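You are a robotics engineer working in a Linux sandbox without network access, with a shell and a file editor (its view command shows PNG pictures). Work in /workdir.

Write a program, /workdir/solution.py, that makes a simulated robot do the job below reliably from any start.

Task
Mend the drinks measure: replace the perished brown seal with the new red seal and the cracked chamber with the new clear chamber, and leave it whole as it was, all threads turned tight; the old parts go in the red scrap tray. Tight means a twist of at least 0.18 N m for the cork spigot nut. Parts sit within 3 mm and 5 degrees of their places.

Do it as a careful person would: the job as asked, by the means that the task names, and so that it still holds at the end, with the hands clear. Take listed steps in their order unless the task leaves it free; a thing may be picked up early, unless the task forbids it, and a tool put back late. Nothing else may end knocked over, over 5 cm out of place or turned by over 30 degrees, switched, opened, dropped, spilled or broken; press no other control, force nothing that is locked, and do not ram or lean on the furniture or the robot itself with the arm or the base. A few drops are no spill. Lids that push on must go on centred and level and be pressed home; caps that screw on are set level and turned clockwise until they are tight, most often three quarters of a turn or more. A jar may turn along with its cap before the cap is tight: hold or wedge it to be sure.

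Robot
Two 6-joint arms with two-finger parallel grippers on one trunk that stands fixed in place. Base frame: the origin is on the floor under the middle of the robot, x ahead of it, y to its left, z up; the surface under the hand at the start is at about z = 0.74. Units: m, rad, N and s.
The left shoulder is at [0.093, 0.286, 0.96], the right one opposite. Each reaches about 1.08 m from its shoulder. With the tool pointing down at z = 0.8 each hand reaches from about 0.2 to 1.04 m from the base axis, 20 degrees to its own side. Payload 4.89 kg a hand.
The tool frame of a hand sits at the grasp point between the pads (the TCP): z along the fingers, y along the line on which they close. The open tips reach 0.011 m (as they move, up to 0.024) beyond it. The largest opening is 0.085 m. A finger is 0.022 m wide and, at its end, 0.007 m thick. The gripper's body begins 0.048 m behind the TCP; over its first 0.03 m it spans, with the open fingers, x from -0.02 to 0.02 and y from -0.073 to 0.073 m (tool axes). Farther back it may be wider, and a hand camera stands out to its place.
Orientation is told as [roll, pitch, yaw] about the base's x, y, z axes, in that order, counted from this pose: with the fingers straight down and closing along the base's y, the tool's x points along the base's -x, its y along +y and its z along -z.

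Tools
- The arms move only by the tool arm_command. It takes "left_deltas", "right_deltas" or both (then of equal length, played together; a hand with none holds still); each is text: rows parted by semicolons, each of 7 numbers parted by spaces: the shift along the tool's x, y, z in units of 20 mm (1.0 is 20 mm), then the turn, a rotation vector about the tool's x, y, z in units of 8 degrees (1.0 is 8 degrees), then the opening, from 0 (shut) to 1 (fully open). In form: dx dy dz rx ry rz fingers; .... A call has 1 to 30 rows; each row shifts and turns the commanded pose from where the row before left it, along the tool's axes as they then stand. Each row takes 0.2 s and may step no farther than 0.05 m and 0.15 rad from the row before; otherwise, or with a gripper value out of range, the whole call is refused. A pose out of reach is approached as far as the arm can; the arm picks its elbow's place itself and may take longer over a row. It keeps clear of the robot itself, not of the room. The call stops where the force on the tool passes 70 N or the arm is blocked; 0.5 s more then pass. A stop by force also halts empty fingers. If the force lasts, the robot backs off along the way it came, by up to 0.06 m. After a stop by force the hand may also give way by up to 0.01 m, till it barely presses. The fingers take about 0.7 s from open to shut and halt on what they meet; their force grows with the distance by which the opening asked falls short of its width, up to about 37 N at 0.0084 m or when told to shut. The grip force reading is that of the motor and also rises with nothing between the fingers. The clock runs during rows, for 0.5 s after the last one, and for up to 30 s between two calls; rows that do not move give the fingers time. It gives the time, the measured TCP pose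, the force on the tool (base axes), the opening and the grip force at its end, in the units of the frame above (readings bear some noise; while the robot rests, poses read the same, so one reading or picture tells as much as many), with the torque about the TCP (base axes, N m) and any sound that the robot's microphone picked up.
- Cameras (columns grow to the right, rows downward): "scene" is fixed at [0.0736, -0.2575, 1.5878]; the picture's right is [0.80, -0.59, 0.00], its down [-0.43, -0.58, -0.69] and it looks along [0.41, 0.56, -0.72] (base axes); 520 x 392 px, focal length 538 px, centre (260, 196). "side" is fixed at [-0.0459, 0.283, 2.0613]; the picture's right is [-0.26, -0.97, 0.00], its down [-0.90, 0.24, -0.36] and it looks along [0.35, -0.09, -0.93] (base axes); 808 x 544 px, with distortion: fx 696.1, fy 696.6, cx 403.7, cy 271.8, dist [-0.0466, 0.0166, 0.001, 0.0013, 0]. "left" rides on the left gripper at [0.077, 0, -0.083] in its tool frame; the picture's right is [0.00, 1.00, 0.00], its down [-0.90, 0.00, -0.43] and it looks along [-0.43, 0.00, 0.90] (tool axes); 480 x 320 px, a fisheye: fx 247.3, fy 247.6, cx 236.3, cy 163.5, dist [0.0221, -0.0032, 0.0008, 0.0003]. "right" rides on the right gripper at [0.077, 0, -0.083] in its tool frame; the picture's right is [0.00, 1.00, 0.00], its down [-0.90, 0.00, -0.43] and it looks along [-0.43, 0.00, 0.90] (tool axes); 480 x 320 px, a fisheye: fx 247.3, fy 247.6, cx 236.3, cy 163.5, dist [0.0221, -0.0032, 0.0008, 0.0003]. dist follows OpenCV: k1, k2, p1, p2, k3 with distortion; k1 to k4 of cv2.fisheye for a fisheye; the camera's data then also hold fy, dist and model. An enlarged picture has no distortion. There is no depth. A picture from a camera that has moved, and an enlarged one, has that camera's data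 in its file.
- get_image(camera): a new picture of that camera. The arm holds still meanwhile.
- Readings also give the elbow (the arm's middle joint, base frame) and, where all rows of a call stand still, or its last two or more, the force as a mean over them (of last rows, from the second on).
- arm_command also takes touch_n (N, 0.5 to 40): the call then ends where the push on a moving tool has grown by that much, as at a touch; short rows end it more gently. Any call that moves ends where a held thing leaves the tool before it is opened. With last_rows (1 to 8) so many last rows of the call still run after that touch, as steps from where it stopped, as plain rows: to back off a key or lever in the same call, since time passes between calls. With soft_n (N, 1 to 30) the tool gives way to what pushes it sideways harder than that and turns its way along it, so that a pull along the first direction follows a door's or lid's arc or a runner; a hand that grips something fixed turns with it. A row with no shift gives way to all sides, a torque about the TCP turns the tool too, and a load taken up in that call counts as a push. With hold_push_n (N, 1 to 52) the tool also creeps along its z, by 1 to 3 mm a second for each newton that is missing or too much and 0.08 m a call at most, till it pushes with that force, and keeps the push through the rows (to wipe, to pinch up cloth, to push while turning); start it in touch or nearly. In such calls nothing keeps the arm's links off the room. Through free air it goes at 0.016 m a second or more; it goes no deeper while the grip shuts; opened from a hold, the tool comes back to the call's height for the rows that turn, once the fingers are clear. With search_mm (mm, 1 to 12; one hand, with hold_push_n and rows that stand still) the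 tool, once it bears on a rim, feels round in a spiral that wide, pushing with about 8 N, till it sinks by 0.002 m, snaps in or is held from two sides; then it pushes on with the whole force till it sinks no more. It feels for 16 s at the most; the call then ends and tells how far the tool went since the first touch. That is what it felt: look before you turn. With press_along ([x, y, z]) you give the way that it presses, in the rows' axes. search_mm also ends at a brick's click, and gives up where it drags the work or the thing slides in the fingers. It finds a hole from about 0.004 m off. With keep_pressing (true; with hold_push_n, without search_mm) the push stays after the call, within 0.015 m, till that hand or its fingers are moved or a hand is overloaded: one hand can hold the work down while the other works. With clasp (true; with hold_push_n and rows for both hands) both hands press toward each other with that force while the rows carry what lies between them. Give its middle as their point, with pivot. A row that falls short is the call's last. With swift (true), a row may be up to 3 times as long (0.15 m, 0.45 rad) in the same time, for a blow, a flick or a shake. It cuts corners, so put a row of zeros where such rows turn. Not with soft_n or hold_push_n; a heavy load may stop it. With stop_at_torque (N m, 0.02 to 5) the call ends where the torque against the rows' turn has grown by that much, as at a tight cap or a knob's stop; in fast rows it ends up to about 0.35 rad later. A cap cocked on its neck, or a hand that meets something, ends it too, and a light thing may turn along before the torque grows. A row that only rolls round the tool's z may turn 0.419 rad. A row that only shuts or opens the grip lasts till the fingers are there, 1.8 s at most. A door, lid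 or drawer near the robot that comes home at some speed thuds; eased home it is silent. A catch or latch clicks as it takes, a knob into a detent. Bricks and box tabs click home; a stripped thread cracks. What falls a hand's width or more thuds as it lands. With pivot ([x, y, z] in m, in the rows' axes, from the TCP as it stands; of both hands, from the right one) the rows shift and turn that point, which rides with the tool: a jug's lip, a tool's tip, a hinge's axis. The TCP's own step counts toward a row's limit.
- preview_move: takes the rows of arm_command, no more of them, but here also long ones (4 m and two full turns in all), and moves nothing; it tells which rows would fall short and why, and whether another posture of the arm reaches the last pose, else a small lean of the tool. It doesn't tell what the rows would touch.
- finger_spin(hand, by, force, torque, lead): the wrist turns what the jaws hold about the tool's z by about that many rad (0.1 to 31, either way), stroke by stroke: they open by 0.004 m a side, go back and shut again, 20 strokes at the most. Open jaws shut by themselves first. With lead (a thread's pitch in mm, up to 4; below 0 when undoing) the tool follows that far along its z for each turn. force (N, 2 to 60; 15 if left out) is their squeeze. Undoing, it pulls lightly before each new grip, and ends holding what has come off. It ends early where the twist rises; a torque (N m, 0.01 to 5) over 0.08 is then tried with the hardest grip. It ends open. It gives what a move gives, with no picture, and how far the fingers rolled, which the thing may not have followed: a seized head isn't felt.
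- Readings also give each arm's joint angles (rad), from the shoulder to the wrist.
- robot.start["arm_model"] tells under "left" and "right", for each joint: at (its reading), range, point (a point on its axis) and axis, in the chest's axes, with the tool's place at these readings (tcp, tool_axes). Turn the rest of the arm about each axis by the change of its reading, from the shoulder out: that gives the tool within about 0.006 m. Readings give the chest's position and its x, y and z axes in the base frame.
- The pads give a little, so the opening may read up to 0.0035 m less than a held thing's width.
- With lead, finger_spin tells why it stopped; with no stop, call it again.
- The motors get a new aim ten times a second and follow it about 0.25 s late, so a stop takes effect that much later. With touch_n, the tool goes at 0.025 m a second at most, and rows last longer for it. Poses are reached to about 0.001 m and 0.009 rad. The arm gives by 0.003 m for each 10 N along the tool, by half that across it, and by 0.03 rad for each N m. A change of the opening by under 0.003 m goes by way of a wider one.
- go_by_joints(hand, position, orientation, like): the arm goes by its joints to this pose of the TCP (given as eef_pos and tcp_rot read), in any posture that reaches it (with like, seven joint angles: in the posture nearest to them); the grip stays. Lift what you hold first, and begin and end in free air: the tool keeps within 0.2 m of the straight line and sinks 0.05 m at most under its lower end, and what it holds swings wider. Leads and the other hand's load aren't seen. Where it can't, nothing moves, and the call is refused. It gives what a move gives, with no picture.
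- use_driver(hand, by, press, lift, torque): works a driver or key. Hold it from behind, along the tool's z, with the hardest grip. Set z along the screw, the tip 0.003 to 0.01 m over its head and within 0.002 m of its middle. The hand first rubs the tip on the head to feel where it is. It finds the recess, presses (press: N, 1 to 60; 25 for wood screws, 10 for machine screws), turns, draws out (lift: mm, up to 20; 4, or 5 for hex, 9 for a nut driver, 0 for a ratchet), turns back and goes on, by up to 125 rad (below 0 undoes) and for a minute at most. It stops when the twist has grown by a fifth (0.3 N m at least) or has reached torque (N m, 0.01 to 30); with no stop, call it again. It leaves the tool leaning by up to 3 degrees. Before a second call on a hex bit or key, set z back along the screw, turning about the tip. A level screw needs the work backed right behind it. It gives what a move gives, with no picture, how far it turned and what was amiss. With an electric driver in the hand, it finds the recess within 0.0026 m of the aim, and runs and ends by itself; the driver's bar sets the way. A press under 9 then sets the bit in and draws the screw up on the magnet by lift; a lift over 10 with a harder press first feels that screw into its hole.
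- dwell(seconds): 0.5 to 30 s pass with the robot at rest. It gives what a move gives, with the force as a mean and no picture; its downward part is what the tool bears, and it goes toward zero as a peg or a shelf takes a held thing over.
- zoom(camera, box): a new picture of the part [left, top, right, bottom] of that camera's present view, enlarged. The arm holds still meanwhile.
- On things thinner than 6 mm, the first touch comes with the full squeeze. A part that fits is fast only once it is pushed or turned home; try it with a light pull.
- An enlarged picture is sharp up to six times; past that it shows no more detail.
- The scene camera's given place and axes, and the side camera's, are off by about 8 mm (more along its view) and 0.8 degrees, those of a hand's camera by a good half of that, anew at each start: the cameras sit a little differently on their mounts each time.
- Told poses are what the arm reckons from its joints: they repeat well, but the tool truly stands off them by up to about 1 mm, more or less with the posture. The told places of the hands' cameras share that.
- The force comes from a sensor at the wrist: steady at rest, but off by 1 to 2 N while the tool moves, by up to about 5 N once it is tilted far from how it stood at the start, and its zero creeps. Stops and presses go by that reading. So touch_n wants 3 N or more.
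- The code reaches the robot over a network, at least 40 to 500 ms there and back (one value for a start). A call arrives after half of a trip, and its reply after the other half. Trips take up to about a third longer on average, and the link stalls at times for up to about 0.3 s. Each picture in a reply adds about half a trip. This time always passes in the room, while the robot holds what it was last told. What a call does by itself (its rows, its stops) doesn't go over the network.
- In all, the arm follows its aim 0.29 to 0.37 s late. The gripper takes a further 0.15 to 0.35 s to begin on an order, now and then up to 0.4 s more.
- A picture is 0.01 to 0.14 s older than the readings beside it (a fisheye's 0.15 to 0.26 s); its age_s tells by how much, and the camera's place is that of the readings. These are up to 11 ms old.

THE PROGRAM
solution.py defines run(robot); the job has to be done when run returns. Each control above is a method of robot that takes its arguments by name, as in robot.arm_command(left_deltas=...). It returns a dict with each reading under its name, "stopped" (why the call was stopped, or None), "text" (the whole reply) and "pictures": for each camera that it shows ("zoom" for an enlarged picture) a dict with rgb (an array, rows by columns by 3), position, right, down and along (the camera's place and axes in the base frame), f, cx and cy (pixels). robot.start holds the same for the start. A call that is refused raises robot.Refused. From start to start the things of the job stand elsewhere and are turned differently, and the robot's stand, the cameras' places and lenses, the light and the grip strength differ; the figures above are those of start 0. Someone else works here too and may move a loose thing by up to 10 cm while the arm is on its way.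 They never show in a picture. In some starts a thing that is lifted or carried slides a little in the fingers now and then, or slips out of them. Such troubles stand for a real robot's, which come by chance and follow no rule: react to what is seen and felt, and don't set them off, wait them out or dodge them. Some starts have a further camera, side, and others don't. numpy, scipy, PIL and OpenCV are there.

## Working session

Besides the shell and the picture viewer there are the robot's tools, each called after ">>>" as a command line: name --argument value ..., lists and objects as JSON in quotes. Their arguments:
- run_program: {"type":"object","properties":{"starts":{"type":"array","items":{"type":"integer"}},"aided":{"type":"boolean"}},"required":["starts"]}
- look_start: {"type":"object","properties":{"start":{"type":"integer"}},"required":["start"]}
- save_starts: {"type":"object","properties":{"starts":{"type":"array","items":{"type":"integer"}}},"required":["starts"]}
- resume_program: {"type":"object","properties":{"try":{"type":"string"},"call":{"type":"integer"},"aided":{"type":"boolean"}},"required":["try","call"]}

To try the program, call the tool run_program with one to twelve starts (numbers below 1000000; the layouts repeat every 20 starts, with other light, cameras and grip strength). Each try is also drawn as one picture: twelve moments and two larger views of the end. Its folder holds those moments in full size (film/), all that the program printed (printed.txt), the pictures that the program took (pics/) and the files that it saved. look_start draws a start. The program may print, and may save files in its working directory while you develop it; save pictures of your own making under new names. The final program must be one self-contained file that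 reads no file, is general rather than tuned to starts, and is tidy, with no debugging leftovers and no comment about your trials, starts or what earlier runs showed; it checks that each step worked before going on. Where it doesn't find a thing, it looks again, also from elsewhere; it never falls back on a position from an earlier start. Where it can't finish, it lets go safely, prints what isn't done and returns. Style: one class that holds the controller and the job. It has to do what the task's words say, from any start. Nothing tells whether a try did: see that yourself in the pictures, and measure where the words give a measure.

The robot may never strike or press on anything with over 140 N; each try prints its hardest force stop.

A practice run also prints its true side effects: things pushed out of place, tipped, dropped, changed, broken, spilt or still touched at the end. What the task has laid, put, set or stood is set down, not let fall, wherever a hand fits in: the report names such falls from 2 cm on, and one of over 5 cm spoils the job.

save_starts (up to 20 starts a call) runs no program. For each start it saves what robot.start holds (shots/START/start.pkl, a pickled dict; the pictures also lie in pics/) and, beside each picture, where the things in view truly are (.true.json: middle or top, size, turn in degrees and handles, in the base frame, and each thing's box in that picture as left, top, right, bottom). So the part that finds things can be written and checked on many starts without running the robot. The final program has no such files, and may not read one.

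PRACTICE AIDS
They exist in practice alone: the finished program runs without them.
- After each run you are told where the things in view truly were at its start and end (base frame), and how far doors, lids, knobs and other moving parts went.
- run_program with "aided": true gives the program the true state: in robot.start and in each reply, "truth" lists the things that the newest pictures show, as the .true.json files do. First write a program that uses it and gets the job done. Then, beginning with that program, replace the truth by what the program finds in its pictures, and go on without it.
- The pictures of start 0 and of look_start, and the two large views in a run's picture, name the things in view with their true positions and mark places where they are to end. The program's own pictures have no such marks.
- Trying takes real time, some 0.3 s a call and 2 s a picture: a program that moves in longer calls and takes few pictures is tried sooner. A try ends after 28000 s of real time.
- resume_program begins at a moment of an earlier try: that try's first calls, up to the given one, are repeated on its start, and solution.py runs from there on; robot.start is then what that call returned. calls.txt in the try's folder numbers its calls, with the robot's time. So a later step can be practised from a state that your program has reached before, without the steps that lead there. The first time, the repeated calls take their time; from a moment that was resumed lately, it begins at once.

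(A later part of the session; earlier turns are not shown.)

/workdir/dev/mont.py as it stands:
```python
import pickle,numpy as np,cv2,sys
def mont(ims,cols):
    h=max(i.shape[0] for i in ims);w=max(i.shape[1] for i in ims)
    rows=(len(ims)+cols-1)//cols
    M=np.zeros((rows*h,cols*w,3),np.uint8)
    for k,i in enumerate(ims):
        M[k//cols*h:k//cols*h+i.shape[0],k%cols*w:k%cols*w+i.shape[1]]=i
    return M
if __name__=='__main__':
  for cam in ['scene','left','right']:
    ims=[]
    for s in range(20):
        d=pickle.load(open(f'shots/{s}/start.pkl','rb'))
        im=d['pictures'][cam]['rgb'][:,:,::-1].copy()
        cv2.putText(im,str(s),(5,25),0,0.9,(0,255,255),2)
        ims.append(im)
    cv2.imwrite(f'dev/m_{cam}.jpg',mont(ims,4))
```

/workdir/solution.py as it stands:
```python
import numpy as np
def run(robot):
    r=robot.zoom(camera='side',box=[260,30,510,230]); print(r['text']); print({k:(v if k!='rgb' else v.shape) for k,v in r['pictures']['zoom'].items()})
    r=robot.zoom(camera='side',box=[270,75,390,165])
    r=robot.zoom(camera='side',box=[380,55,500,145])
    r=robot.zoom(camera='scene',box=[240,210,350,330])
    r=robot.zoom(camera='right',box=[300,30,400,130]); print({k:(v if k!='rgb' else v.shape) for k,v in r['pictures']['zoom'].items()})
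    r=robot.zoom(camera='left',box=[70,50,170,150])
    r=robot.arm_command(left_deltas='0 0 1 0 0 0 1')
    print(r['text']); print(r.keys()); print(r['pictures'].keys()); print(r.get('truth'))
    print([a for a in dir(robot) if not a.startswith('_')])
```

>>> run_program --starts '[0]' --aided true

```text
start 0: the program ran to its end; ended at 3 s after 7 calls; force stops 0; side effects: none; picture: runs/002_start0/film.png
truly, at the start (base frame, m): new red seal middle [0.527, 0.005, 0.747], turned -154.0 degrees; new clear chamber middle [0.378, 0.145, 0.764], turned -112.0 degrees; chrome chamber top middle [0.452, 0.16, 0.863], turned -90.0 degrees; cork spigot nut middle [0.452, 0.16, 0.891], turned -90.0 degrees; perished brown seal middle [0.452, 0.16, 0.813], turned -90.0 degrees; cracked chamber middle [0.452, 0.16, 0.838], turned -90.0 degrees; red scrap tray top [0.398, 0.372, 0.744], turned -115.0 degrees; red scrap tray middle [0.398, 0.372, 0.752], turned -115.0 degrees; black thumb nut middle [0.402, -0.1, 0.747], turned -90.0 degrees; yellow cup peg middle [0.302, -0.113, 0.774], turned -90.0 degrees
truly, at the end (base frame, m): new red seal middle [0.527, 0.005, 0.747], turned -154.0 degrees; new clear chamber middle [0.378, 0.145, 0.764], turned -112.0 degrees; chrome chamber top middle [0.452, 0.16, 0.863], turned -90.0 degrees; cork spigot nut middle [0.452, 0.16, 0.891], turned -90.0 degrees; perished brown seal middle [0.452, 0.16, 0.813], turned -90.0 degrees; cracked chamber middle [0.452, 0.16, 0.838], turned -90.0 degrees; red scrap tray top [0.398, 0.372, 0.744], turned -115.0 degrees; red scrap tray middle [0.398, 0.372, 0.752], turned -115.0 degrees; black thumb nut middle [0.402, -0.1, 0.747], turned -90.0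 degrees; yellow cup peg middle [0.302, -0.113, 0.774], turned -90.0 degrees
r_gap: 0.0851
left_grasp_force: 0.1
left_joint angles: [-0.236, -0.361, 0.0, 1.859, 1.496, 1.574, -0.237]
left_elbow: [-0.0838, 0.3779, 1.358]
right_eef_pos: [0.4713, -0.0555, 1.1851]
right_tcp_rot: [0.002, 0.0, 0.0]
right_wrist_force: [-0.5, -0.4, 0.1]
right_torque: [0.06, -0.07, 0.0]
right_finger_gap: 0.0851
right_grasp_force: 0.0
right_joint angles: [0.478, 0.101, 0.0, 1.356, 1.459, 1.569, 0.478]
right_elbow: [0.095, -0.394, 1.3831]
left joints allow a turn about the tool's z of: [2.793, -3.142]
chest position: [-0.0001, -0.0001, 0.96]
chest axes: [[1.0, 0.0, 0.0], [0.0, 1.0, 0.0], [0.0, 0.0, 1.0]]
dict_keys(['stopped', 'text', 'time', 'left_eef_pos', 'left_tcp_rot', 'left_wrist_force', 'left_torque', 'left_finger_gap', 'left_grasp_force', 'left_joint angles', 'left_elbow', 'right_eef_pos', 'right_tcp_rot', 'right_wrist_force', 'right_torque', 'right_finger_gap', 'right_grasp_force', 'right_joint angles', 'right_elbow', "left joints allow a turn about the tool's z of", 'chest position', 'chest axes', 'truth', 'pictures'])
dict_keys([])
[{'name': 'new red seal', 'centre': [0.527, 0.005, 0.747], 'size': [0.044, 0.044, 0.014], 'yaw': -154.0, 'tilt': 0, 'foot_top_z': [0.74, 0.754]}, {'name': 'new clear chamber', 'centre': [0.378, 0.145, 0.764], 'size': [0.044, 0.044, 0.048], 'yaw': -112.0, 'tilt': 0, 'foot_top_z': [0.74, 0.788]}, {'name': 'chrome chamber top', 'centre': [0.452, 0.16, 0.863], 'size': [0.046, 0.046, 0.015], 'yaw': -90.0, 'tilt': 0, 'foot_top_z': [0.856, 0.871]}, {'name': 'cork spigot nut', 'centre': [0.452, 0.16, 0.891], 'size': [0.028, 0.028, 0.041], 'yaw': -90.0, 'tilt': 0, 'foot_top_z': [0.871, 0.912]}, {'name': 'perished brown seal', 'centre': [0.452, 0.16, 0.813], 'size': [0.044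, 0.044, 0.014], 'yaw': -90.0, 'tilt': 0, 'foot_top_z': [0.806, 0.82]}, {'name': 'cracked chamber', 'centre': [0.452, 0.16, 0.838], 'size': [0.044, 0.044, 0.048], 'yaw': -90.0, 'tilt': 0, 'foot_top_z': [0.814, 0.862]}, {'name': 'red scrap tray', 'top': [0.398, 0.372, 0.744], 'size': [0.106, 0.14], 'yaw': -115.0}, {'name': 'red scrap tray', 'centre': [0.398, 0.372, 0.752], 'size': [0.115, 0.15, 0.024], 'yaw': -115.0, 'tilt': 0, 'foot_top_z': [0.74, 0.764]}, {'name': 'black thumb nut', 'centre': [0.402, -0.1, 0.747], 'size': [0.02, 0.02, 0.014], 'yaw': -90.0, 'tilt': 0, 'foot_top_z': [0.74, 0.754]}, {'name': 'yellow cup peg', 'centre': [0.302, -0.113, 0.774], 'size': [0.012, 0.012, 0.055], 'yaw': -90.0, 'tilt': 0, 'foot_top_z': [0.747, 0.802]}]
['Refused', 'start']
```

```bash
cd /workdir; ls -R runs/002_start0 | head -50; cat runs/002_start0/calls.txt; grep -a "position\|model" runs/002_start0/printed.txt | cut -c1-600; cat runs/002_start0/pics/*zoom*.json
```

```text
runs/002_start0:
calls.txt
film
film.png
pics
printed.txt
solution.py

runs/002_start0/film:
00_0s.png
01_0s.png
02_0s.png
03_0s.png
04_0s.png
05_0s.png
06_3s.png
07_3s.png
08_3s.png
09_3s.png
10_3s.png
11_3s.png

runs/002_start0/pics:
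000_left.json
000_left.png
000_right.json
000_right.png
000_scene.json
000_scene.png
000_side.json
000_side.png
001_zoom.json
001_zoom.png
002_zoom.json
002_zoom.png
003_zoom.json
003_zoom.png
004_zoom.json
004_zoom.png
005_zoom.json
005_zoom.png
006_zoom.json
006_zoom.png
1 0.1 s zoom
2 0.4 s zoom
3 0.6 s zoom
4 0.8 s zoom
5 1.1 s zoom
6 1.3 s zoom
7 2.5 s arm_command
{'position': array([-0.0459,  0.283 ,  2.0613]), 'right': array([-0.2565, -0.9665,  0.    ]), 'down': array([-0.9002,  0.2389, -0.3642]), 'along': array([ 0.352 , -0.0934, -0.9313]), 'f': 1877.7, 'cx': 455.4, 'cy': 657.7, 'age_s': 0.027, 'rgb': (545, 808, 3)}
{'position': array([ 0.394 , -0.0551,  1.2685]), 'right': array([-0.0019,  1.    ,  0.0015]), 'down': array([0.9019, 0.0011, 0.432 ]), 'along': array([ 0.432 ,  0.0022, -0.9019]), 'f': 795.2, 'cx': -210.5, 'cy': 576.1, 'age_s': 0.228, 'rgb': (480, 480, 3)}
chest position: [-0.0001, -0.0001, 0.96]
dict_keys(['stopped', 'text', 'time', 'left_eef_pos', 'left_tcp_rot', 'left_wrist_force', 'left_torque', 'left_finger_gap', 'left_grasp_force', 'left_joint angles', 'left_elbow', 'right_eef_pos', 'right_tcp_rot', 'right_wrist_force', 'right_torque', 'right_finger_gap', 'right_grasp_force', 'right_joint angles', 'right_elbow', "left joints allow a turn about the tool's z of", 'chest position', 'chest axes', 'truth', 'pictures'])
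{"position": [-0.0459, 0.283, 2.0613], "right": [-0.2565, -0.9665, 0.0], "down": [-0.9002, 0.2389, -0.3642], "along": [0.352, -0.0934, -0.9313], "f": 1877.7, "cx": 455.4, "cy": 657.7, "age_s": 0.027}{"position": [-0.0459, 0.283, 2.0613], "right": [-0.2565, -0.9665, 0.0], "down": [-0.9002, 0.2389, -0.3642], "along": [0.352, -0.0934, -0.9313], "f": 4162.6, "cx": 847.6, "cy": 1184.0, "age_s": 0.022}{"position": [-0.0459, 0.283, 2.0613], "right": [-0.2565, -0.9665, 0.0], "down": [-0.9002, 0.2389, -0.3642], "along": [0.352, -0.0934, -0.9313], "f": 4170.2, "cx": 185.9, "cy": 1305.6, "age_s": 0.038}{"position": [0.0736, -0.2575, 1.5878], "right": [0.8048, -0.5935, 0.0], "down": [-0.4275, -0.5796, -0.6937], "along": [0.4118, 0.5583, -0.7202], "f": 1757.5, "cx": 145.7, "cy": -45.7, "age_s": 0.037}{"position": [0.394, -0.0551, 1.2685], "right": [-0.0019, 1.0, 0.0015], "down": [0.9019, 0.0011, 0.432], "along": [0.432, 0.0022, -0.9019], "f": 795.2, "cx": -210.5, "cy": 576.1, "age_s": 0.228}{"position": [0.3444, 0.3693, 1.2467], "right": [0.0003, 1.0, 0.0019], "down": [0.9035, -0.0011, 0.4287], "along": [0.4287, 0.0016, -0.9035], "f": 825.5, "cx": 706.6, "cy": 503.6, "age_s": 0.252}
```

View /workdir/runs/002_start0/pics/001_zoom.png

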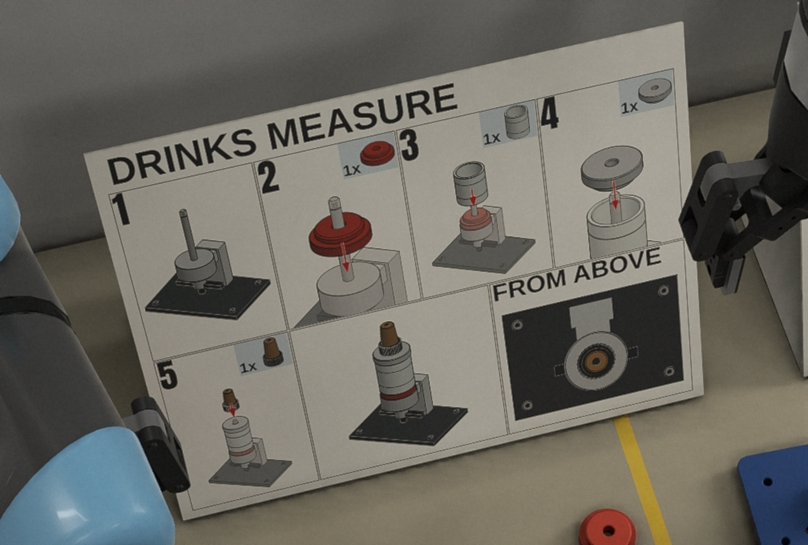

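View /workdir/runs/002_start0/pics/002_zoom.png

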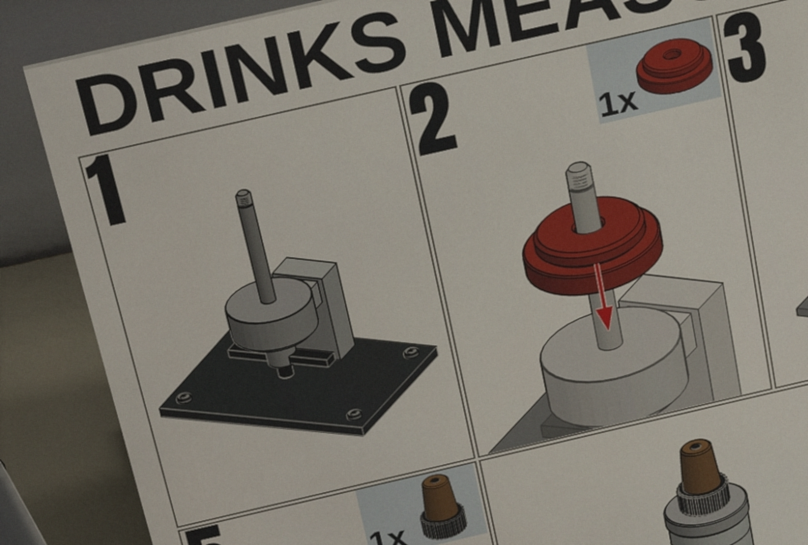

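View /workdir/runs/002_start0/pics/003_zoom.png

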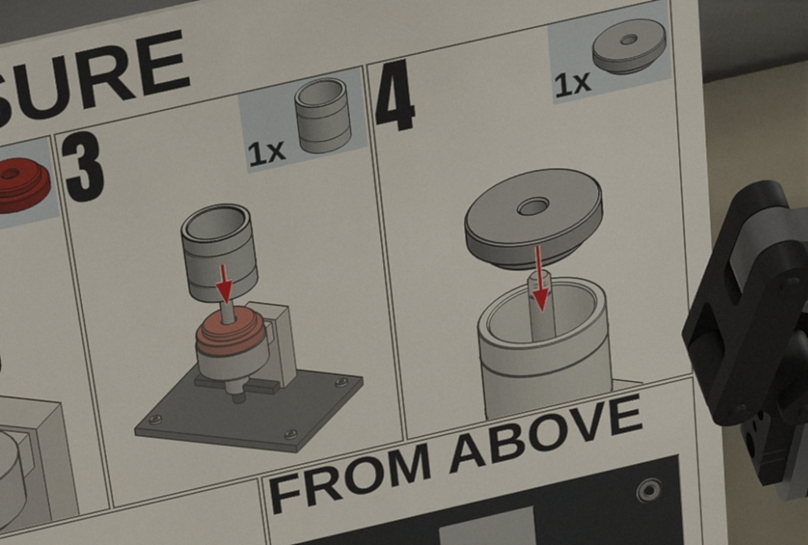

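View /workdir/runs/002_start0/pics/004_zoom.png

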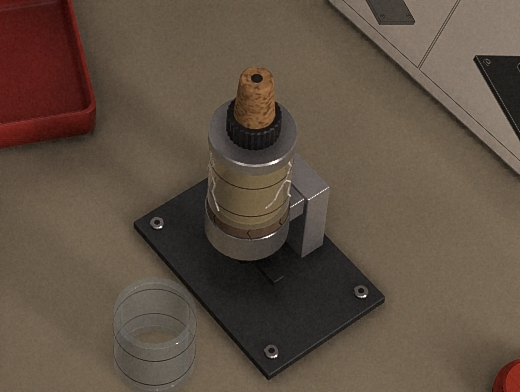

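View /workdir/runs/002_start0/pics/005_zoom.png

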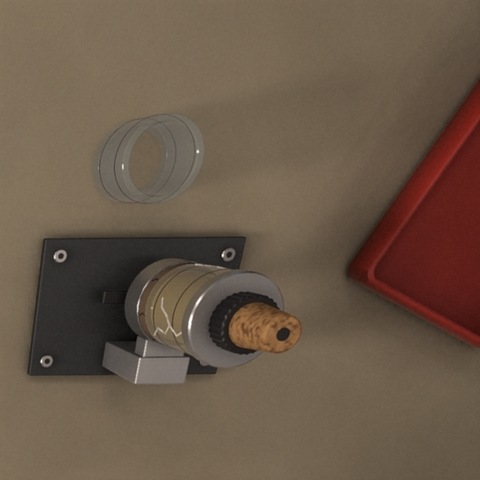

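```bash
cd /workdir; cat > dev/base.py <<'E'
import numpy as np, os, pickle
from scipy.spatial.transform import Rotation as Rot
R0=np.diag([-1.,1,-1])
def ori(yaw=0,pitch=0,roll=0):
    return Rot.from_euler('z',yaw).as_matrix()@Rot.from_euler('y',pitch).as_matrix()@Rot.from_euler('x',roll).as_matrix()@R0
class B:
    def __init__(s,robot):
        s.robot=robot; s.r=robot.start; s.open={'left':1.,'right':1.}
        s.cmd={h:s.pose(h) for h in ('left','right')}
    def pose(s,h='left'):
        return np.array(s.r[h+'_eef_pos']),Rot.from_euler('xyz',s.r[h+'_tcp_rot']).as_matrix()@R0
    def show(s,tag,h='left'):
        r=s.r
        print(f"{tag}: t={r['time']} p={r[h+'_eef_pos']} rot={r[h+'_tcp_rot']} F={r[h+'_wrist_force']} T={r[h+'_torque']} gap={r[h+'_finger_gap']} gf={r[h+'_grasp_force']} stop={r['stopped']}")
    def rows(s,h,p,R,step,op):
        p0,Ra=s.pose(h)
        rv=Rot.from_matrix(Ra.T@R).as_rotvec()
        n=int(max(1,np.ceil(np.linalg.norm(p-p0)/step),np.ceil(np.linalg.norm(rv)/0.14)))
        out=[]
        for i in range(n):
            Ri=Ra@Rot.from_rotvec(rv*i/n).as_matrix()
            d=Ri.T@(p-p0)/n/0.02
            out.append(' '.join(f'{v:.5f}' for v in [*d,*(rv/n/np.radians(8)),op]))
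        return out
    def go(s,p,R=None,h='left',step=0.04,op=None,tag='go',**kw):
        if op is not None: s.open[h]=op
        if R is None: R=s.cmd[h][1]
        p=np.array(p,float)
        rows=s.rows(h,p,R,step,s.open[h])
        for i in range(0,len(rows),30):
            s.r=s.robot.arm_command(**{h+'_deltas':';'.join(rows[i:i+30])},**kw)
            if s.r['stopped']: break
        s.cmd[h]=(p,R)
        s.show(tag+str(np.round(p,4)),h)
    def grip(s,op,h='left'):
        s.open[h]=op
        s.r=s.robot.arm_command(**{h+'_deltas':f'0 0 0 0 0 0 {op}'})
        s.show('grip',h)
    def pic(s,cam='left'):
        s.r=s.robot.get_image(camera=cam); return s.r['pictures'][cam]
    def zoom(s,box,cam='left'):
        s.r=s.robot.zoom(camera=cam,box=[int(b) for b in box]); return s.r['pictures']['zoom']
    def truth(s,name):
        for t in s.r.get('truth',[]):
            if t['name']==name and 'centre' in t: return np.array(t['centre'])
    def project(s,c,P):
        import cv2
        v=np.array([c['right'],c['down'],c['along']])@(np.array(P)-c['position'])
        if c.get('model')=='fisheye':
            r=np.hypot(v[0],v[1]); th=np.arctan2(r,v[2]); k=c['dist']
            td=th*(1+k[0]*th**2+k[1]*th**4+k[2]*th**6+k[3]*th**8)
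            return np.array([c['cx']+c['f']*td*v[0]/r,c['cy']+c['fy']*td*v[1]/r])
        return np.array([c['cx']+c['f']*v[0]/v[2],c['cy']+c['f']*v[1]/v[2]])
    def zoom_at(s,P,half,cam='left'):
        c=s.pic(cam); u=s.project(c,P); H,W=c['rgb'].shape[:2]
        return s.zoom([max(0,u[0]-half),max(0,u[1]-half),min(W,u[0]+half),min(H,u[1]+half)],cam)
E
cat > dev/e1.py <<'E'
def run(robot):
    b=B(robot)
    print(os.getcwd(),os.path.exists('/workdir/dev'))
    M=b.truth('cork spigot nut'); x,y=M[:2]
    # right hand as side camera: fingers pointing +y, slightly down
    b.go([x,y-0.25,1.0],ori(np.pi/2,-0.5),h='right')
    b.go([x,y-0.17,0.86],ori(np.pi/2,-np.radians(60)),h='right')
    b.zoom_at([x,y,0.85],70,'right')
    b.go([x,y,0.98],ori(),op=0.6)
    b.pic()
    b.go([x,y,0.93],ori())
    b.zoom_at([x,y,0.89],70)
    b.go([x,y,0.8945],ori(),step=0.01)
    b.zoom_at([x,y,0.87],70,'right')
    b.grip(0)
    b.zoom_at([x,y,0.87],70,'right')
    b.r=robot.finger_spin(hand='left',by=-12,force=20,lead=-1.5); print(b.r['text']); b.show('spin')
    b.zoom_at([x,y,0.87],70,'right')
    print(b.r.get('truth'))
E
cat dev/base.py dev/e1.py > solution.py
```

```text
(no output)
```

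>>> run_program --starts '[0]' --aided true

```text
start 0: the program crashed; ended at 6 s after 4 calls; force stops 0; side effects: none; picture: runs/003_start0/film.png
truly, at the start (base frame, m): new red seal middle [0.527, 0.005, 0.747], turned -154.0 degrees; new clear chamber middle [0.378, 0.145, 0.764], turned -112.0 degrees; chrome chamber top middle [0.452, 0.16, 0.863], turned -90.0 degrees; cork spigot nut middle [0.452, 0.16, 0.891], turned -90.0 degrees; perished brown seal middle [0.452, 0.16, 0.813], turned -90.0 degrees; cracked chamber middle [0.452, 0.16, 0.838], turned -90.0 degrees; red scrap tray top [0.398, 0.372, 0.744], turned -115.0 degrees; red scrap tray middle [0.398, 0.372, 0.752], turned -115.0 degrees; black thumb nut middle [0.402, -0.1, 0.747], turned -90.0 degrees; yellow cup peg middle [0.302, -0.113, 0.774], turned -90.0 degrees
truly, at the end (base frame, m): new red seal middle [0.527, 0.005, 0.747], turned -154.0 degrees; new clear chamber middle [0.378, 0.145, 0.764], turned -112.0 degrees; chrome chamber top middle [0.452, 0.16, 0.863], turned -90.0 degrees; cork spigot nut middle [0.452, 0.16, 0.891], turned -90.0 degrees; perished brown seal middle [0.452, 0.16, 0.813], turned -90.0 degrees; cracked chamber middle [0.452, 0.16, 0.838], turned -90.0 degrees; red scrap tray top [0.398, 0.372, 0.744], turned -115.0 degrees; black thumb nut middle [0.402, -0.1, 0.747], turned -90.0 degrees; black thumb nut middle [0.402, -0.152, 0.747], turned -90.0 degrees; yellow cup peg middle [0.302, -0.113, 0.774], turned -90.0 degrees; blue trolley deck middle [0.507, -0.18, 0.752], turned -93.0 degrees; yellow cup peg middle [0.302, -0.145, 0.774], turned -90.0 degrees; black thumb nut middle [0.402, -0.204, 0.747], turned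 -90.0 degrees; small wooden peg block middle [0.302, -0.145, 0.747], turned -90.0 degrees; yellow cup peg middle [0.302, -0.177, 0.774], turned -90.0 degrees; black thumb nut middle [0.402, -0.256, 0.747], turned -90.0 degrees
/workdir/runs/003_start0 True
go[ 0.452 -0.09   1.   ]: t=3.2 p=[0.4525, -0.0902, 1.0006] rot=[-0.001, -0.499, 1.571] F=[-0.2, 0.1, 0.6] T=[-0.04, 0.1, 0.05] gap=0.0851 gf=0.0 stop=None
go[ 0.452 -0.01   0.86 ]: t=5.1 p=[0.4517, -0.0103, 0.8593] rot=[0.004, -1.042, 1.569] F=[-0.1, 0.3, 0.2] T=[0.0, 0.24, 0.12] gap=0.0851 gf=0.0 stop=None
Traceback (most recent call last):
  File "solution.py", line 65, in run
    b.go([x,y,0.98],ori(),op=0.6)
    ~~~~^^^^^^^^^^^^^^^^^^^^^^^^^
  File "solution.py", line 29, in go
    rows=s.rows(h,p,R,step,s.open[h])
  File "solution.py", line 16, in rows
    p0,Ra=s.pose(h)
          ~~~~~~^^^
  File "solution.py", line 11, in pose
    return np.array(s.r[h+'_eef_pos']),Rot.from_euler('xyz',s.r[h+'_tcp_rot']).as_matrix()@R0
                    ~~~^^^^^^^^^^^^^^
KeyError: 'left_eef_pos'
```

```bash
cd /workdir; sed -i 's/s.r=s.robot.get_image(camera=cam); return s.r\[/r=s.robot.get_image(camera=cam); s.r={**s.r,**r}; return r[/; s/s.r=s.robot.zoom(camera=cam,box=\[int(b) for b in box\]); return s.r\[/r=s.robot.zoom(camera=cam,box=[int(b) for b in box]); s.r={**s.r,**r}; return r[/' dev/base.py; grep -n "r=s.robot" dev/base.py; cat dev/base.py dev/e1.py > solution.py
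```

```text
31:            s.r=s.robot.arm_command(**{h+'_deltas':';'.join(rows[i:i+30])},**kw)
37:        s.r=s.robot.arm_command(**{h+'_deltas':f'0 0 0 0 0 0 {op}'})
40:        r=s.robot.get_image(camera=cam); s.r={**s.r,**r}; return r['pictures'][cam]
42:        r=s.robot.zoom(camera=cam,box=[int(b) for b in box]); s.r={**s.r,**r}; return r['pictures']['zoom']
```

>>> run_program --starts '[0]' --aided true

```text
start 0: the program ran to its end; ended at 79 s after 18 calls; force stops 0; side effects: none; picture: runs/004_start0/film.png
truly, at the start (base frame, m): new red seal middle [0.527, 0.005, 0.747], turned -154.0 degrees; new clear chamber middle [0.378, 0.145, 0.764], turned -112.0 degrees; chrome chamber top middle [0.452, 0.16, 0.863], turned -90.0 degrees; cork spigot nut middle [0.452, 0.16, 0.891], turned -90.0 degrees; perished brown seal middle [0.452, 0.16, 0.813], turned -90.0 degrees; cracked chamber middle [0.452, 0.16, 0.838], turned -90.0 degrees; red scrap tray top [0.398, 0.372, 0.744], turned -115.0 degrees; red scrap tray middle [0.398, 0.372, 0.752], turned -115.0 degrees; black thumb nut middle [0.402, -0.1, 0.747], turned -90.0 degrees; yellow cup peg middle [0.302, -0.113, 0.774], turned -90.0 degrees
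truly, at the end (base frame, m): new red seal middle [0.527, 0.005, 0.747], turned -154.0 degrees; new clear chamber middle [0.378, 0.145, 0.764], turned -112.0 degrees; chrome chamber top middle [0.452, 0.16, 0.864], turned -90.0 degrees; cork spigot nut middle [0.452, 0.16, 0.894], turned -140.0 degrees; perished brown seal middle [0.452, 0.16, 0.813], turned -90.0 degrees; cracked chamber middle [0.452, 0.16, 0.838], turned -90.0 degrees; red scrap tray top [0.398, 0.372, 0.744], turned -115.0 degrees; black thumb nut middle [0.402, -0.1, 0.747], turned -90.0 degrees; black thumb nut middle [0.402, -0.152, 0.747], turned -90.0 degrees; yellow cup peg middle [0.302, -0.113, 0.774], turned -90.0 degrees; blue trolley deck middle [0.507, -0.18, 0.752], turned -93.0 degrees; yellow cup peg middle [0.302, -0.145, 0.774], turned -90.0 degrees; black thumb nut middle [0.402, -0.204, 0.747], turned -90.0 degrees; small wooden peg block middle [0.302, -0.145, 0.747], turned -90.0 degrees; yellow cup peg middle [0.302, -0.177, 0.774], turned -90.0 degrees; red scrap tray middle [0.398, 0.372, 0.752], turned -115.0 degrees
0.0, 0.0, 1.0]]
fingers rolled: -11.711
strokes: 6
spin: t=78.8 p=[0.4518, 0.1593, 0.8976] rot=[-0.018, 0.004, 2.288] F=[0.1, 0.1, -0.5] T=[-0.02, 0.02, 0.01] gap=0.0419 gf=0.2 stop=None
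[{'name': 'new red seal', 'centre': [0.527, 0.005, 0.747], 'size': [0.044, 0.044, 0.014], 'yaw': -154.0, 'tilt': 0, 'foot_top_z': [0.74, 0.754]}, {'name': 'new clear chamber', 'centre': [0.378, 0.145, 0.764], 'size': [0.044, 0.044, 0.048], 'yaw': -112.0, 'tilt': 0, 'foot_top_z': [0.74, 0.788]}, {'name': 'chrome chamber top', 'centre': [0.452, 0.16, 0.864], 'size': [0.046, 0.046, 0.015], 'yaw': -90.0, 'tilt': 0, 'foot_top_z': [0.856, 0.871]}, {'name': 'cork spigot nut', 'centre': [0.452, 0.16, 0.894], 'size': [0.028, 0.028, 0.041], 'yaw': -140.0, 'tilt': 0, 'foot_top_z': [0.873, 0.914]}, {'name': 'perished brown seal', 'centre': [0.452, 0.16, 0.813], 'size': [0.044, 0.044, 0.014], 'yaw': -90.0, 'tilt': 0, 'foot_top_z': [0.806, 0.82]}, {'name': 'cracked chamber', 'centre': [0.452, 0.16, 0.838], 'size': [0.044, 0.044, 0.048], 'yaw': -90.0, 'tilt': 0, 'foot_top_z': [0.814, 0.862]}, {'name': 'red scrap tray', 'top': [0.398, 0.372, 0.744], 'size': [0.106, 0.14], 'yaw': -115.0}, {'name': 'black thumb nut', 'centre': [0.402, -0.1, 0.747], 'size': [0.02, 0.02, 0.014], 'yaw': -90.0, 'tilt': 0, 'foot_top_z': [0.74, 0.754]}, {'name': 'black thumb nut', 'centre': [0.402, -0.152, 0.747], 'size': [0.02, 0.02, 0.014], 'yaw': -90.0, 'tilt': 0, 'foot_top_z': [0.74, 0.754]}, {'name': 'yellow cup peg', 'centre': [0.302, -0.113, 0.774], 'size': [0.012, 0.012, 0.055], 'yaw': -90.0, 'tilt': 0, 'foot_top_z': [0.747, 0.802]}, {'name': 'blue trolley deck', 'centre': [0.507, -0.18, 0.752], 'size': [0.15, 0.102, 0.024], 'yaw': -93.0, 'tilt': 0, 'foot_top_z': [0.74, 0.764]}, {'name': 'yellow cup peg', 'centre': [0.302, -0.145, 0.774], 'size': [0.012, 0.012, 0.055], 'yaw': -90.0, 'tilt': 0, 'foot_top_z': [0.747, 0.802]}, {'name': 'black thumb nut', 'centre': [0.402, -0.204, 0.747], 'size': [0.02, 0.02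, 0.014], 'yaw': -90.0, 'tilt': 0, 'foot_top_z': [0.74, 0.754]}, {'name': 'small wooden peg block', 'centre': [0.302, -0.145, 0.747], 'size': [0.1, 0.04, 0.014], 'yaw': -90.0, 'tilt': 0, 'foot_top_z': [0.74, 0.754]}, {'name': 'yellow cup peg', 'centre': [0.302, -0.177, 0.774], 'size': [0.012, 0.012, 0.055], 'yaw': -90.0, 'tilt': 0, 'foot_top_z': [0.747, 0.802]}, {'name': 'red scrap tray', 'centre': [0.398, 0.372, 0.752], 'size': [0.115, 0.15, 0.024], 'yaw': -115.0, 'tilt': 0, 'foot_top_z': [0.74, 0.764]}]
```

```bash
cd /workdir; cut -c1-250 runs/004_start0/printed.txt | grep -v "^right_\|^chest\|elbow"; ls runs/004_start0/pics | grep png; cat > dev/tile.py <<'E'
import sys,cv2,numpy as np
sys.path.insert(0,'/workdir/dev')
from mont import mont
out,cols,*fs=sys.argv[1:]
ims=[]
for f in fs:
    im=cv2.imread(f)
    s=480/max(im.shape[:2]); 
    if s<1: im=cv2.resize(im,None,fx=s,fy=s,interpolation=cv2.INTER_AREA)
    cv2.putText(im,f.split('/')[-1][:-4],(3,14),0,0.5,(0,255,255),1); ims.append(im)
cv2.imwrite(out,mont(ims,int(cols)))
E
python3 dev/tile.py dev/t.jpg 3 runs/004_start0/pics/*zoom.png runs/004_start0/pics/00[3]_left.png
```

```text
/workdir/runs/004_start0 True
go[ 0.452 -0.09   1.   ]: t=3.2 p=[0.4525, -0.0902, 1.0006] rot=[-0.001, -0.499, 1.571] F=[-0.2, 0.1, 0.6] T=[-0.04, 0.1, 0.05] gap=0.0851 gf=0.0 stop=None
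go[ 0.452 -0.01   0.86 ]: t=5.1 p=[0.4517, -0.0103, 0.8593] rot=[0.004, -1.042, 1.569] F=[-0.1, 0.3, 0.2] T=[0.0, 0.24, 0.12] gap=0.0851 gf=0.0 stop=None
go[0.452 0.16  0.98 ]: t=8.1 p=[0.4516, 0.1593, 0.9801] rot=[0.005, 0.002, -0.002] F=[-0.2, 0.2, 0.2] T=[-0.05, -0.04, 0.01] gap=0.0512 gf=0.0 stop=None
go[0.452 0.16  0.93 ]: t=9.5 p=[0.4522, 0.16, 0.9297] rot=[-0.002, -0.003, -0.002] F=[0.1, -0.1, 0.1] T=[0.01, 0.02, 0.02] gap=0.0512 gf=0.0 stop=None
go[0.452  0.16   0.8945]: t=11.7 p=[0.4517, 0.1601, 0.8946] rot=[0.0, -0.002, 0.005] F=[-0.2, -0.5, 0.3] T=[0.06, -0.03, 0.02] gap=0.0512 gf=0.1 stop=None
grip: t=13.8 p=[0.4518, 0.1595, 0.895] rot=[-0.003, -0.002, 0.004] F=[0.2, -3.0, 0.0] T=[-0.01, 0.02, 0.02] gap=0.0282 gf=36.3 stop=None
time: 78.8
left_eef_pos: [0.4518, 0.1593, 0.8976]
left_tcp_rot: [-0.018, 0.004, 2.288]
left_wrist_force: [0.1, 0.1, -0.5]
left_mean force: [0.02, -0.04, -0.5]
left_torque: [-0.02, 0.02, 0.01]
left_finger_gap: 0.0419
left_grasp_force: 0.2
left_joint angles: [0.305, 0.101, 0.0, 2.143, 2.257, 1.585, 2.594]
fingers rolled: -11.711
strokes: 6
spin: t=78.8 p=[0.4518, 0.1593, 0.8976] rot=[-0.018, 0.004, 2.288] F=[0.1, 0.1, -0.5] T=[-0.02, 0.02, 0.01] gap=0.0419 gf=0.2 stop=None
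[{'name': 'new red seal', 'centre': [0.527, 0.005, 0.747], 'size': [0.044, 0.044, 0.014], 'yaw': -154.0, 'tilt': 0, 'foot_top_z': [0.74, 0.754]}, {'name': 'new clear chamber', 'centre': [0.378, 0.145, 0.764], 'size': [0.044, 0.044, 0.048], 'yaw': -11
000_left.png
000_right.png
000_scene.png
000_side.png
004_right.png
005_zoom.png
007_left.png
009_left.png
010_zoom.png
013_right.png
014_zoom.png
016_right.png
017_zoom.png
020_right.png
021_zoom.png[ WARN:0@0.035] global loadsave.cpp:275 findDecoder imread_('runs/004_start0/pics/00[3]_left.png'): can't open/read file: check file path/integrity
Traceback (most recent call last):
  File "/workdir/dev/tile.py", line 8, in <module>
    s=480/max(im.shape[:2]);
              ^^^^^^^^
AttributeError: 'NoneType' object has no attribute 'shape'
```

View /workdir/dev/t.jpg

```text
The path /workdir/dev/t.jpg does not exist. Please provide a valid path.
```

```bash
cd /workdir; python3 dev/tile.py dev/t.jpg 3 runs/004_start0/pics/*zoom.png runs/004_start0/pics/009_left.png
```

```text
(no output)
```

View /workdir/dev/t.jpg

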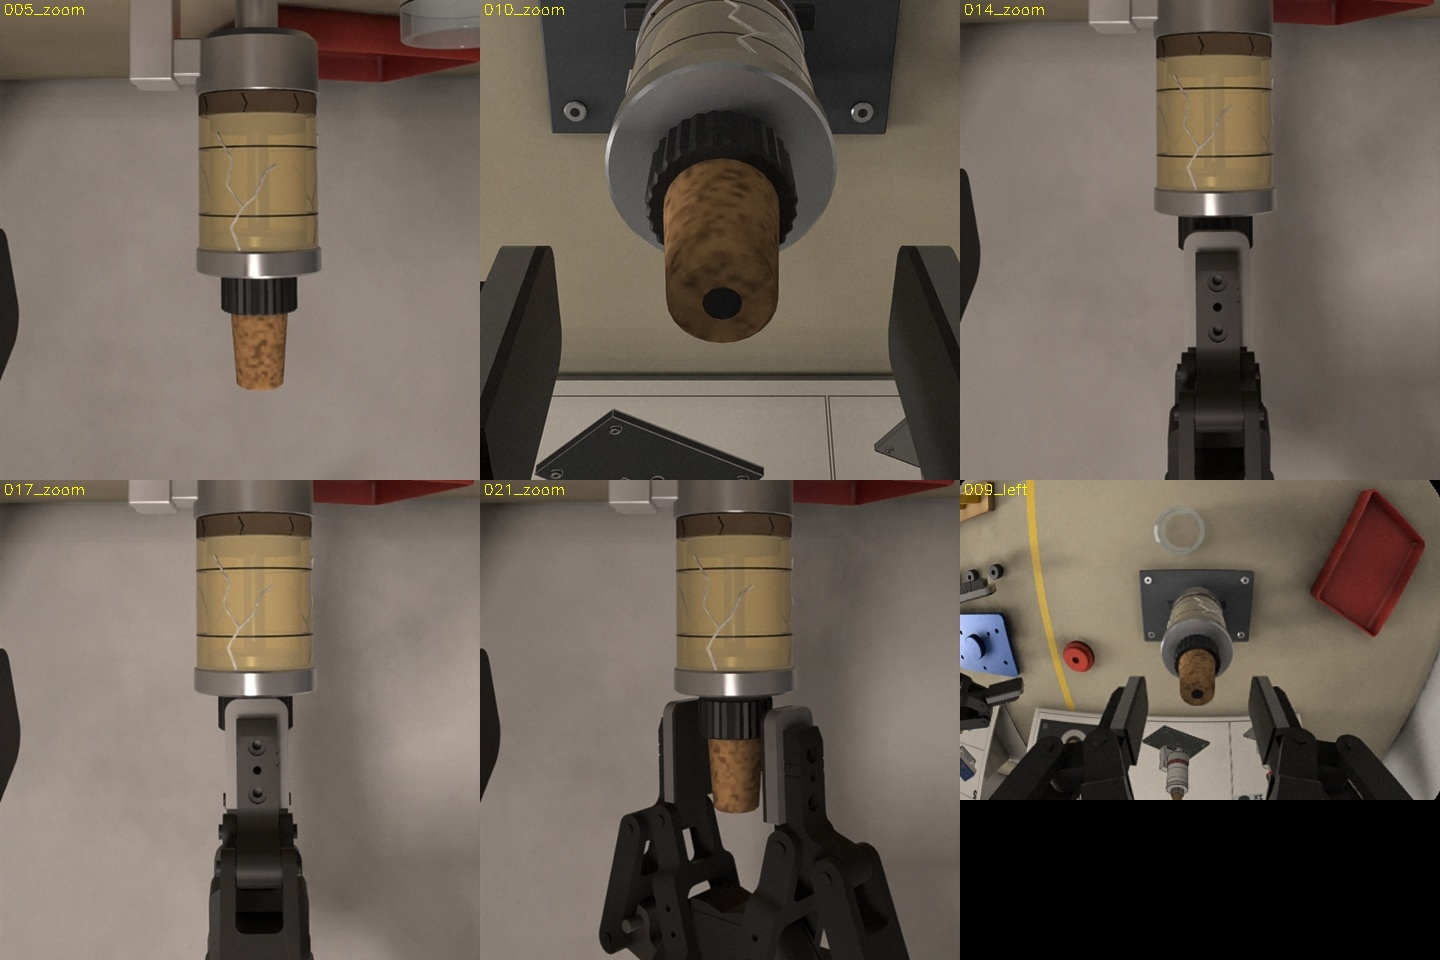

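```bash
cd /workdir; tail -5 runs/004_start0/calls.txt; cat > dev/e2.py <<'E'
import time
def extra(r):
    return [l for l in r['text'].split('\n') if not l.startswith(('left_','right_','chest','time'))]
def run(robot):
    b=B.__new__(B); b.robot=robot; b.r=robot.start; b.open={'left':0.5,'right':1.}
    b.r={**b.r,**robot.dwell(seconds=0.5)}
    b.cmd={h:b.pose(h) for h in ('left','right')}
    x,y=0.452,0.16
    t=time.time()
    for i in range(3):
        b.r=robot.finger_spin(hand='left',by=-25,force=20,lead=-1.5); print(extra(b.r),time.time()-t); b.show('spin')
        print(b.truth('cork spigot nut'))
        if b.r['left_grasp_force']>3: break
    b.zoom_at([x,y,0.87],70,'right')
    b.open['left']=0
    p,R=b.pose()
    b.go([p[0],p[1],0.95],R,step=0.01)
    b.zoom_at([x,y,0.88],70,'right')
    b.go([x,y,0.95],ori())
    b.zoom_at([x,y,0.90],70,'left')
    for i in range(3):
        b.r=robot.arm_command(left_deltas='0 0 0 0 0 0 0;0 0 0 0 0 0 0'); b.show('zero')
    for i in range(8):
        b.r=robot.arm_command(left_deltas='0.015 0.015 0 0 0 0 0'); b.show('0.3mm')
    for i in range(4):
        b.r=robot.arm_command(left_deltas='-0.05 -0.05 0 0 0 0 0'); b.show('-1mm')
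    b.r=robot.dwell(seconds=2); b.show('dwell')
E
cat dev/base.py dev/e2.py > solution.py
```

```text
14 14.0 s get_image
15 14.2 s zoom
16 78.8 s finger_spin
17 78.9 s get_image
18 79.2 s zoom
```

>>> resume_program --try "004_start0" --call 16 --aided true

```text
start 0: the program ran to its end; ended at 220 s after 27 calls; force stops 0; side effects: dm nut is still touched; picture: runs/005_start0/film.png
truly, at the start (base frame, m): new red seal middle [0.527, 0.005, 0.747], turned -154.0 degrees; new clear chamber middle [0.378, 0.145, 0.764], turned -112.0 degrees; chrome chamber top middle [0.452, 0.16, 0.863], turned -90.0 degrees; cork spigot nut middle [0.452, 0.16, 0.891], turned -90.0 degrees; perished brown seal middle [0.452, 0.16, 0.813], turned -90.0 degrees; cracked chamber middle [0.452, 0.16, 0.838], turned -90.0 degrees; red scrap tray top [0.398, 0.372, 0.744], turned -115.0 degrees; red scrap tray middle [0.398, 0.372, 0.752], turned -115.0 degrees; black thumb nut middle [0.402, -0.1, 0.747], turned -90.0 degrees; yellow cup peg middle [0.302, -0.113, 0.774], turned -90.0 degrees
truly, at the end (base frame, m): new red seal middle [0.527, 0.005, 0.747], turned -154.0 degrees; new clear chamber middle [0.378, 0.145, 0.764], turned -112.0 degrees; chrome chamber top middle [0.452, 0.16, 0.864], turned -90.0 degrees; cork spigot nut middle [0.453, 0.159, 0.945], turned -93.0 degrees; perished brown seal middle [0.452, 0.16, 0.813], turned -90.0 degrees; cracked chamber middle [0.452, 0.16, 0.838], turned -90.0 degrees; red scrap tray top [0.398, 0.372, 0.744], turned -115.0 degrees; black thumb nut middle [0.402, -0.1, 0.747], turned -90.0 degrees; black thumb nut middle [0.402, -0.152, 0.747], turned -90.0 degrees; yellow cup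 peg middle [0.302, -0.113, 0.774], turned -90.0 degrees; blue trolley deck middle [0.507, -0.18, 0.752], turned -93.0 degrees; yellow cup peg middle [0.302, -0.145, 0.774], turned -90.0 degrees; black thumb nut middle [0.402, -0.204, 0.747], turned -90.0 degrees; small wooden peg block middle [0.302, -0.145, 0.747], turned -90.0 degrees; yellow cup peg middle [0.302, -0.177, 0.774], turned -90.0 degrees; black thumb nut middle [0.402, -0.256, 0.747], turned -90.0 degrees
2, 0.1595, 0.9499] rot=[-0.002, 0.0, 2.279] F=[0.0, -0.2, -0.6] T=[0.03, 0.01, 0.0] gap=0.0282 gf=36.6 stop=None
go[0.452 0.16  0.95 ]: t=200.4 p=[0.4523, 0.1599, 0.9501] rot=[-0.003, 0.002, -0.002] F=[0.0, 0.1, -0.6] T=[-0.02, 0.0, -0.01] gap=0.0282 gf=36.2 stop=None
zero: t=202.1 p=[0.4523, 0.1599, 0.9501] rot=[-0.003, 0.002, -0.002] F=[0.0, 0.0, -0.6] T=[0.0, 0.01, 0.01] gap=0.0282 gf=36.8 stop=None
zero: t=203.3 p=[0.4523, 0.1599, 0.9501] rot=[-0.003, 0.002, -0.002] F=[0.0, -0.1, -0.7] T=[0.02, -0.01, 0.01] gap=0.0282 gf=36.5 stop=None
zero: t=204.6 p=[0.4523, 0.1599, 0.9501] rot=[-0.003, 0.002, -0.002] F=[0.2, -0.2, -0.6] T=[0.03, 0.03, 0.01] gap=0.0282 gf=36.7 stop=None
0.3mm: t=205.7 p=[0.4523, 0.1599, 0.9501] rot=[-0.003, 0.002, -0.002] F=[0.2, -0.2, -0.4] T=[0.03, 0.03, 0.0] gap=0.0282 gf=37.1 stop=None
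0.3mm: t=206.7 p=[0.4515, 0.1605, 0.9501] rot=[-0.003, 0.002, -0.002] F=[0.0, -0.1, -0.3] T=[0.01, 0.01, 0.0] gap=0.0282 gf=36.7 stop=None
0.3mm: t=207.8 p=[0.4515, 0.1604, 0.9501] rot=[-0.003, 0.002, -0.002] F=[0.1, -0.2, -0.8] T=[0.03, 0.02, 0.01] gap=0.0282 gf=36.4 stop=None
0.3mm: t=208.8 p=[0.4513, 0.162, 0.95] rot=[-0.003, 0.002, -0.002] F=[0.5, -0.4, -0.2] T=[0.07, 0.06, 0.01] gap=0.0282 gf=37.0 stop=None
0.3mm: t=209.9 p=[0.4513, 0.1616, 0.9499] rot=[-0.003, 0.002, -0.002] F=[0.1, -0.3, -0.1] T=[0.04, 0.02, 0.02] gap=0.0282 gf=36.7 stop=None
0.3mm: t=210.9 p=[0.4504, 0.1619, 0.9499] rot=[-0.003, 0.002, -0.002] F=[0.0, -0.2, -0.3] T=[0.03, -0.01, 0.01] gap=0.0282 gf=37.1 stop=None
0.3mm: t=212.0 p=[0.4504, 0.1619, 0.9499] rot=[-0.003, 0.002, -0.002] F=[0.3, -0.3, -0.5] T=[0.04, 0.05, 0.01] gap=0.0282 gf=36.8 stop=None
0.3mm: t=213.1 p=[0.4504, 0.1619, 0.9499] rot=[-0.003, 0.002, -0.002] F=[-0.1, -0.3, -0.5] T=[0.03, -0.02, 0.0] gap=0.0282 gf=36.8 stop=None
-1mm: t=214.1 p=[0.4512, 0.1614, 0.9498] rot=[-0.003, 0.002, -0.002] F=[0.2, 0.2, -0.3] T=[-0.02, 0.04, 0.01] gap=0.0282 gf=36.6 stop=None
-1mm: t=215.2 p=[0.452, 0.1605, 0.9499] rot=[-0.003, 0.002, -0.002] F=[0.2, -0.3, -0.3] T=[0.03, 0.03, 0.01] gap=0.0282 gf=36.8 stop=None
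-1mm: t=216.2 p=[0.4537, 0.1598, 0.9497] rot=[-0.003, 0.002, -0.002] F=[0.0, 0.0, -0.1] T=[-0.01, -0.01, 0.01] gap=0.0282 gf=36.5 stop=None
-1mm: t=217.2 p=[0.4538, 0.1583, 0.9497] rot=[-0.003, 0.002, -0.002] F=[-0.2, 0.0, -0.1] T=[-0.01, -0.04, 0.0] gap=0.0282 gf=36.8 stop=None
dwell: t=219.9 p=[0.4537, 0.1583, 0.9497] rot=[-0.003, 0.002, -0.002] F=[-0.3, -0.2, -0.1] T=[0.01, -0.02, 0.0] gap=0.0282 gf=37.2 stop=None
```

```bash
cd /workdir; head -8 runs/005_start0/printed.txt | cut -c1-300;  python3 dev/tile.py dev/t.jpg 3 $(ls runs/005_start0/pics/*zoom.png | tail -3)
```

```text
['fingers rolled: -12.566', 'strokes: 5'] 59.069231271743774
spin: t=145.6 p=[0.4519, 0.1593, 0.9002] rot=[-0.01, 0.002, 2.285] F=[-0.1, -0.3, -0.9] T=[0.06, -0.03, 0.01] gap=0.0416 gf=0.0 stop=None
[0.452 0.16  0.896]
['fingers rolled: -9.425', 'strokes: 4', 'stopped: it has come off its thread and is still held'] 104.94733548164368
spin: t=193.3 p=[0.4516, 0.1594, 0.9075] rot=[-0.002, 0.0, 2.279] F=[0.2, -0.1, -0.3] T=[0.01, 0.02, 0.0] gap=0.0282 gf=36.7 stop=it has come off its thread and is still held
[0.452 0.16  0.903]
go[0.4516 0.1594 0.95  ]: t=195.7 p=[0.4512, 0.1595, 0.9499] rot=[-0.002, 0.0, 2.279] F=[0.0, -0.2, -0.6] T=[0.03, 0.01, 0.0] gap=0.0282 gf=36.6 stop=None
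go[0.452 0.16  0.95 ]: t=200.4 p=[0.4523, 0.1599, 0.9501] rot=[-0.003, 0.002, -0.002] F=[0.0, 0.1, -0.6] T=[-0.02, 0.0, -0.01] gap=0.0282 gf=36.2 stop=None
```

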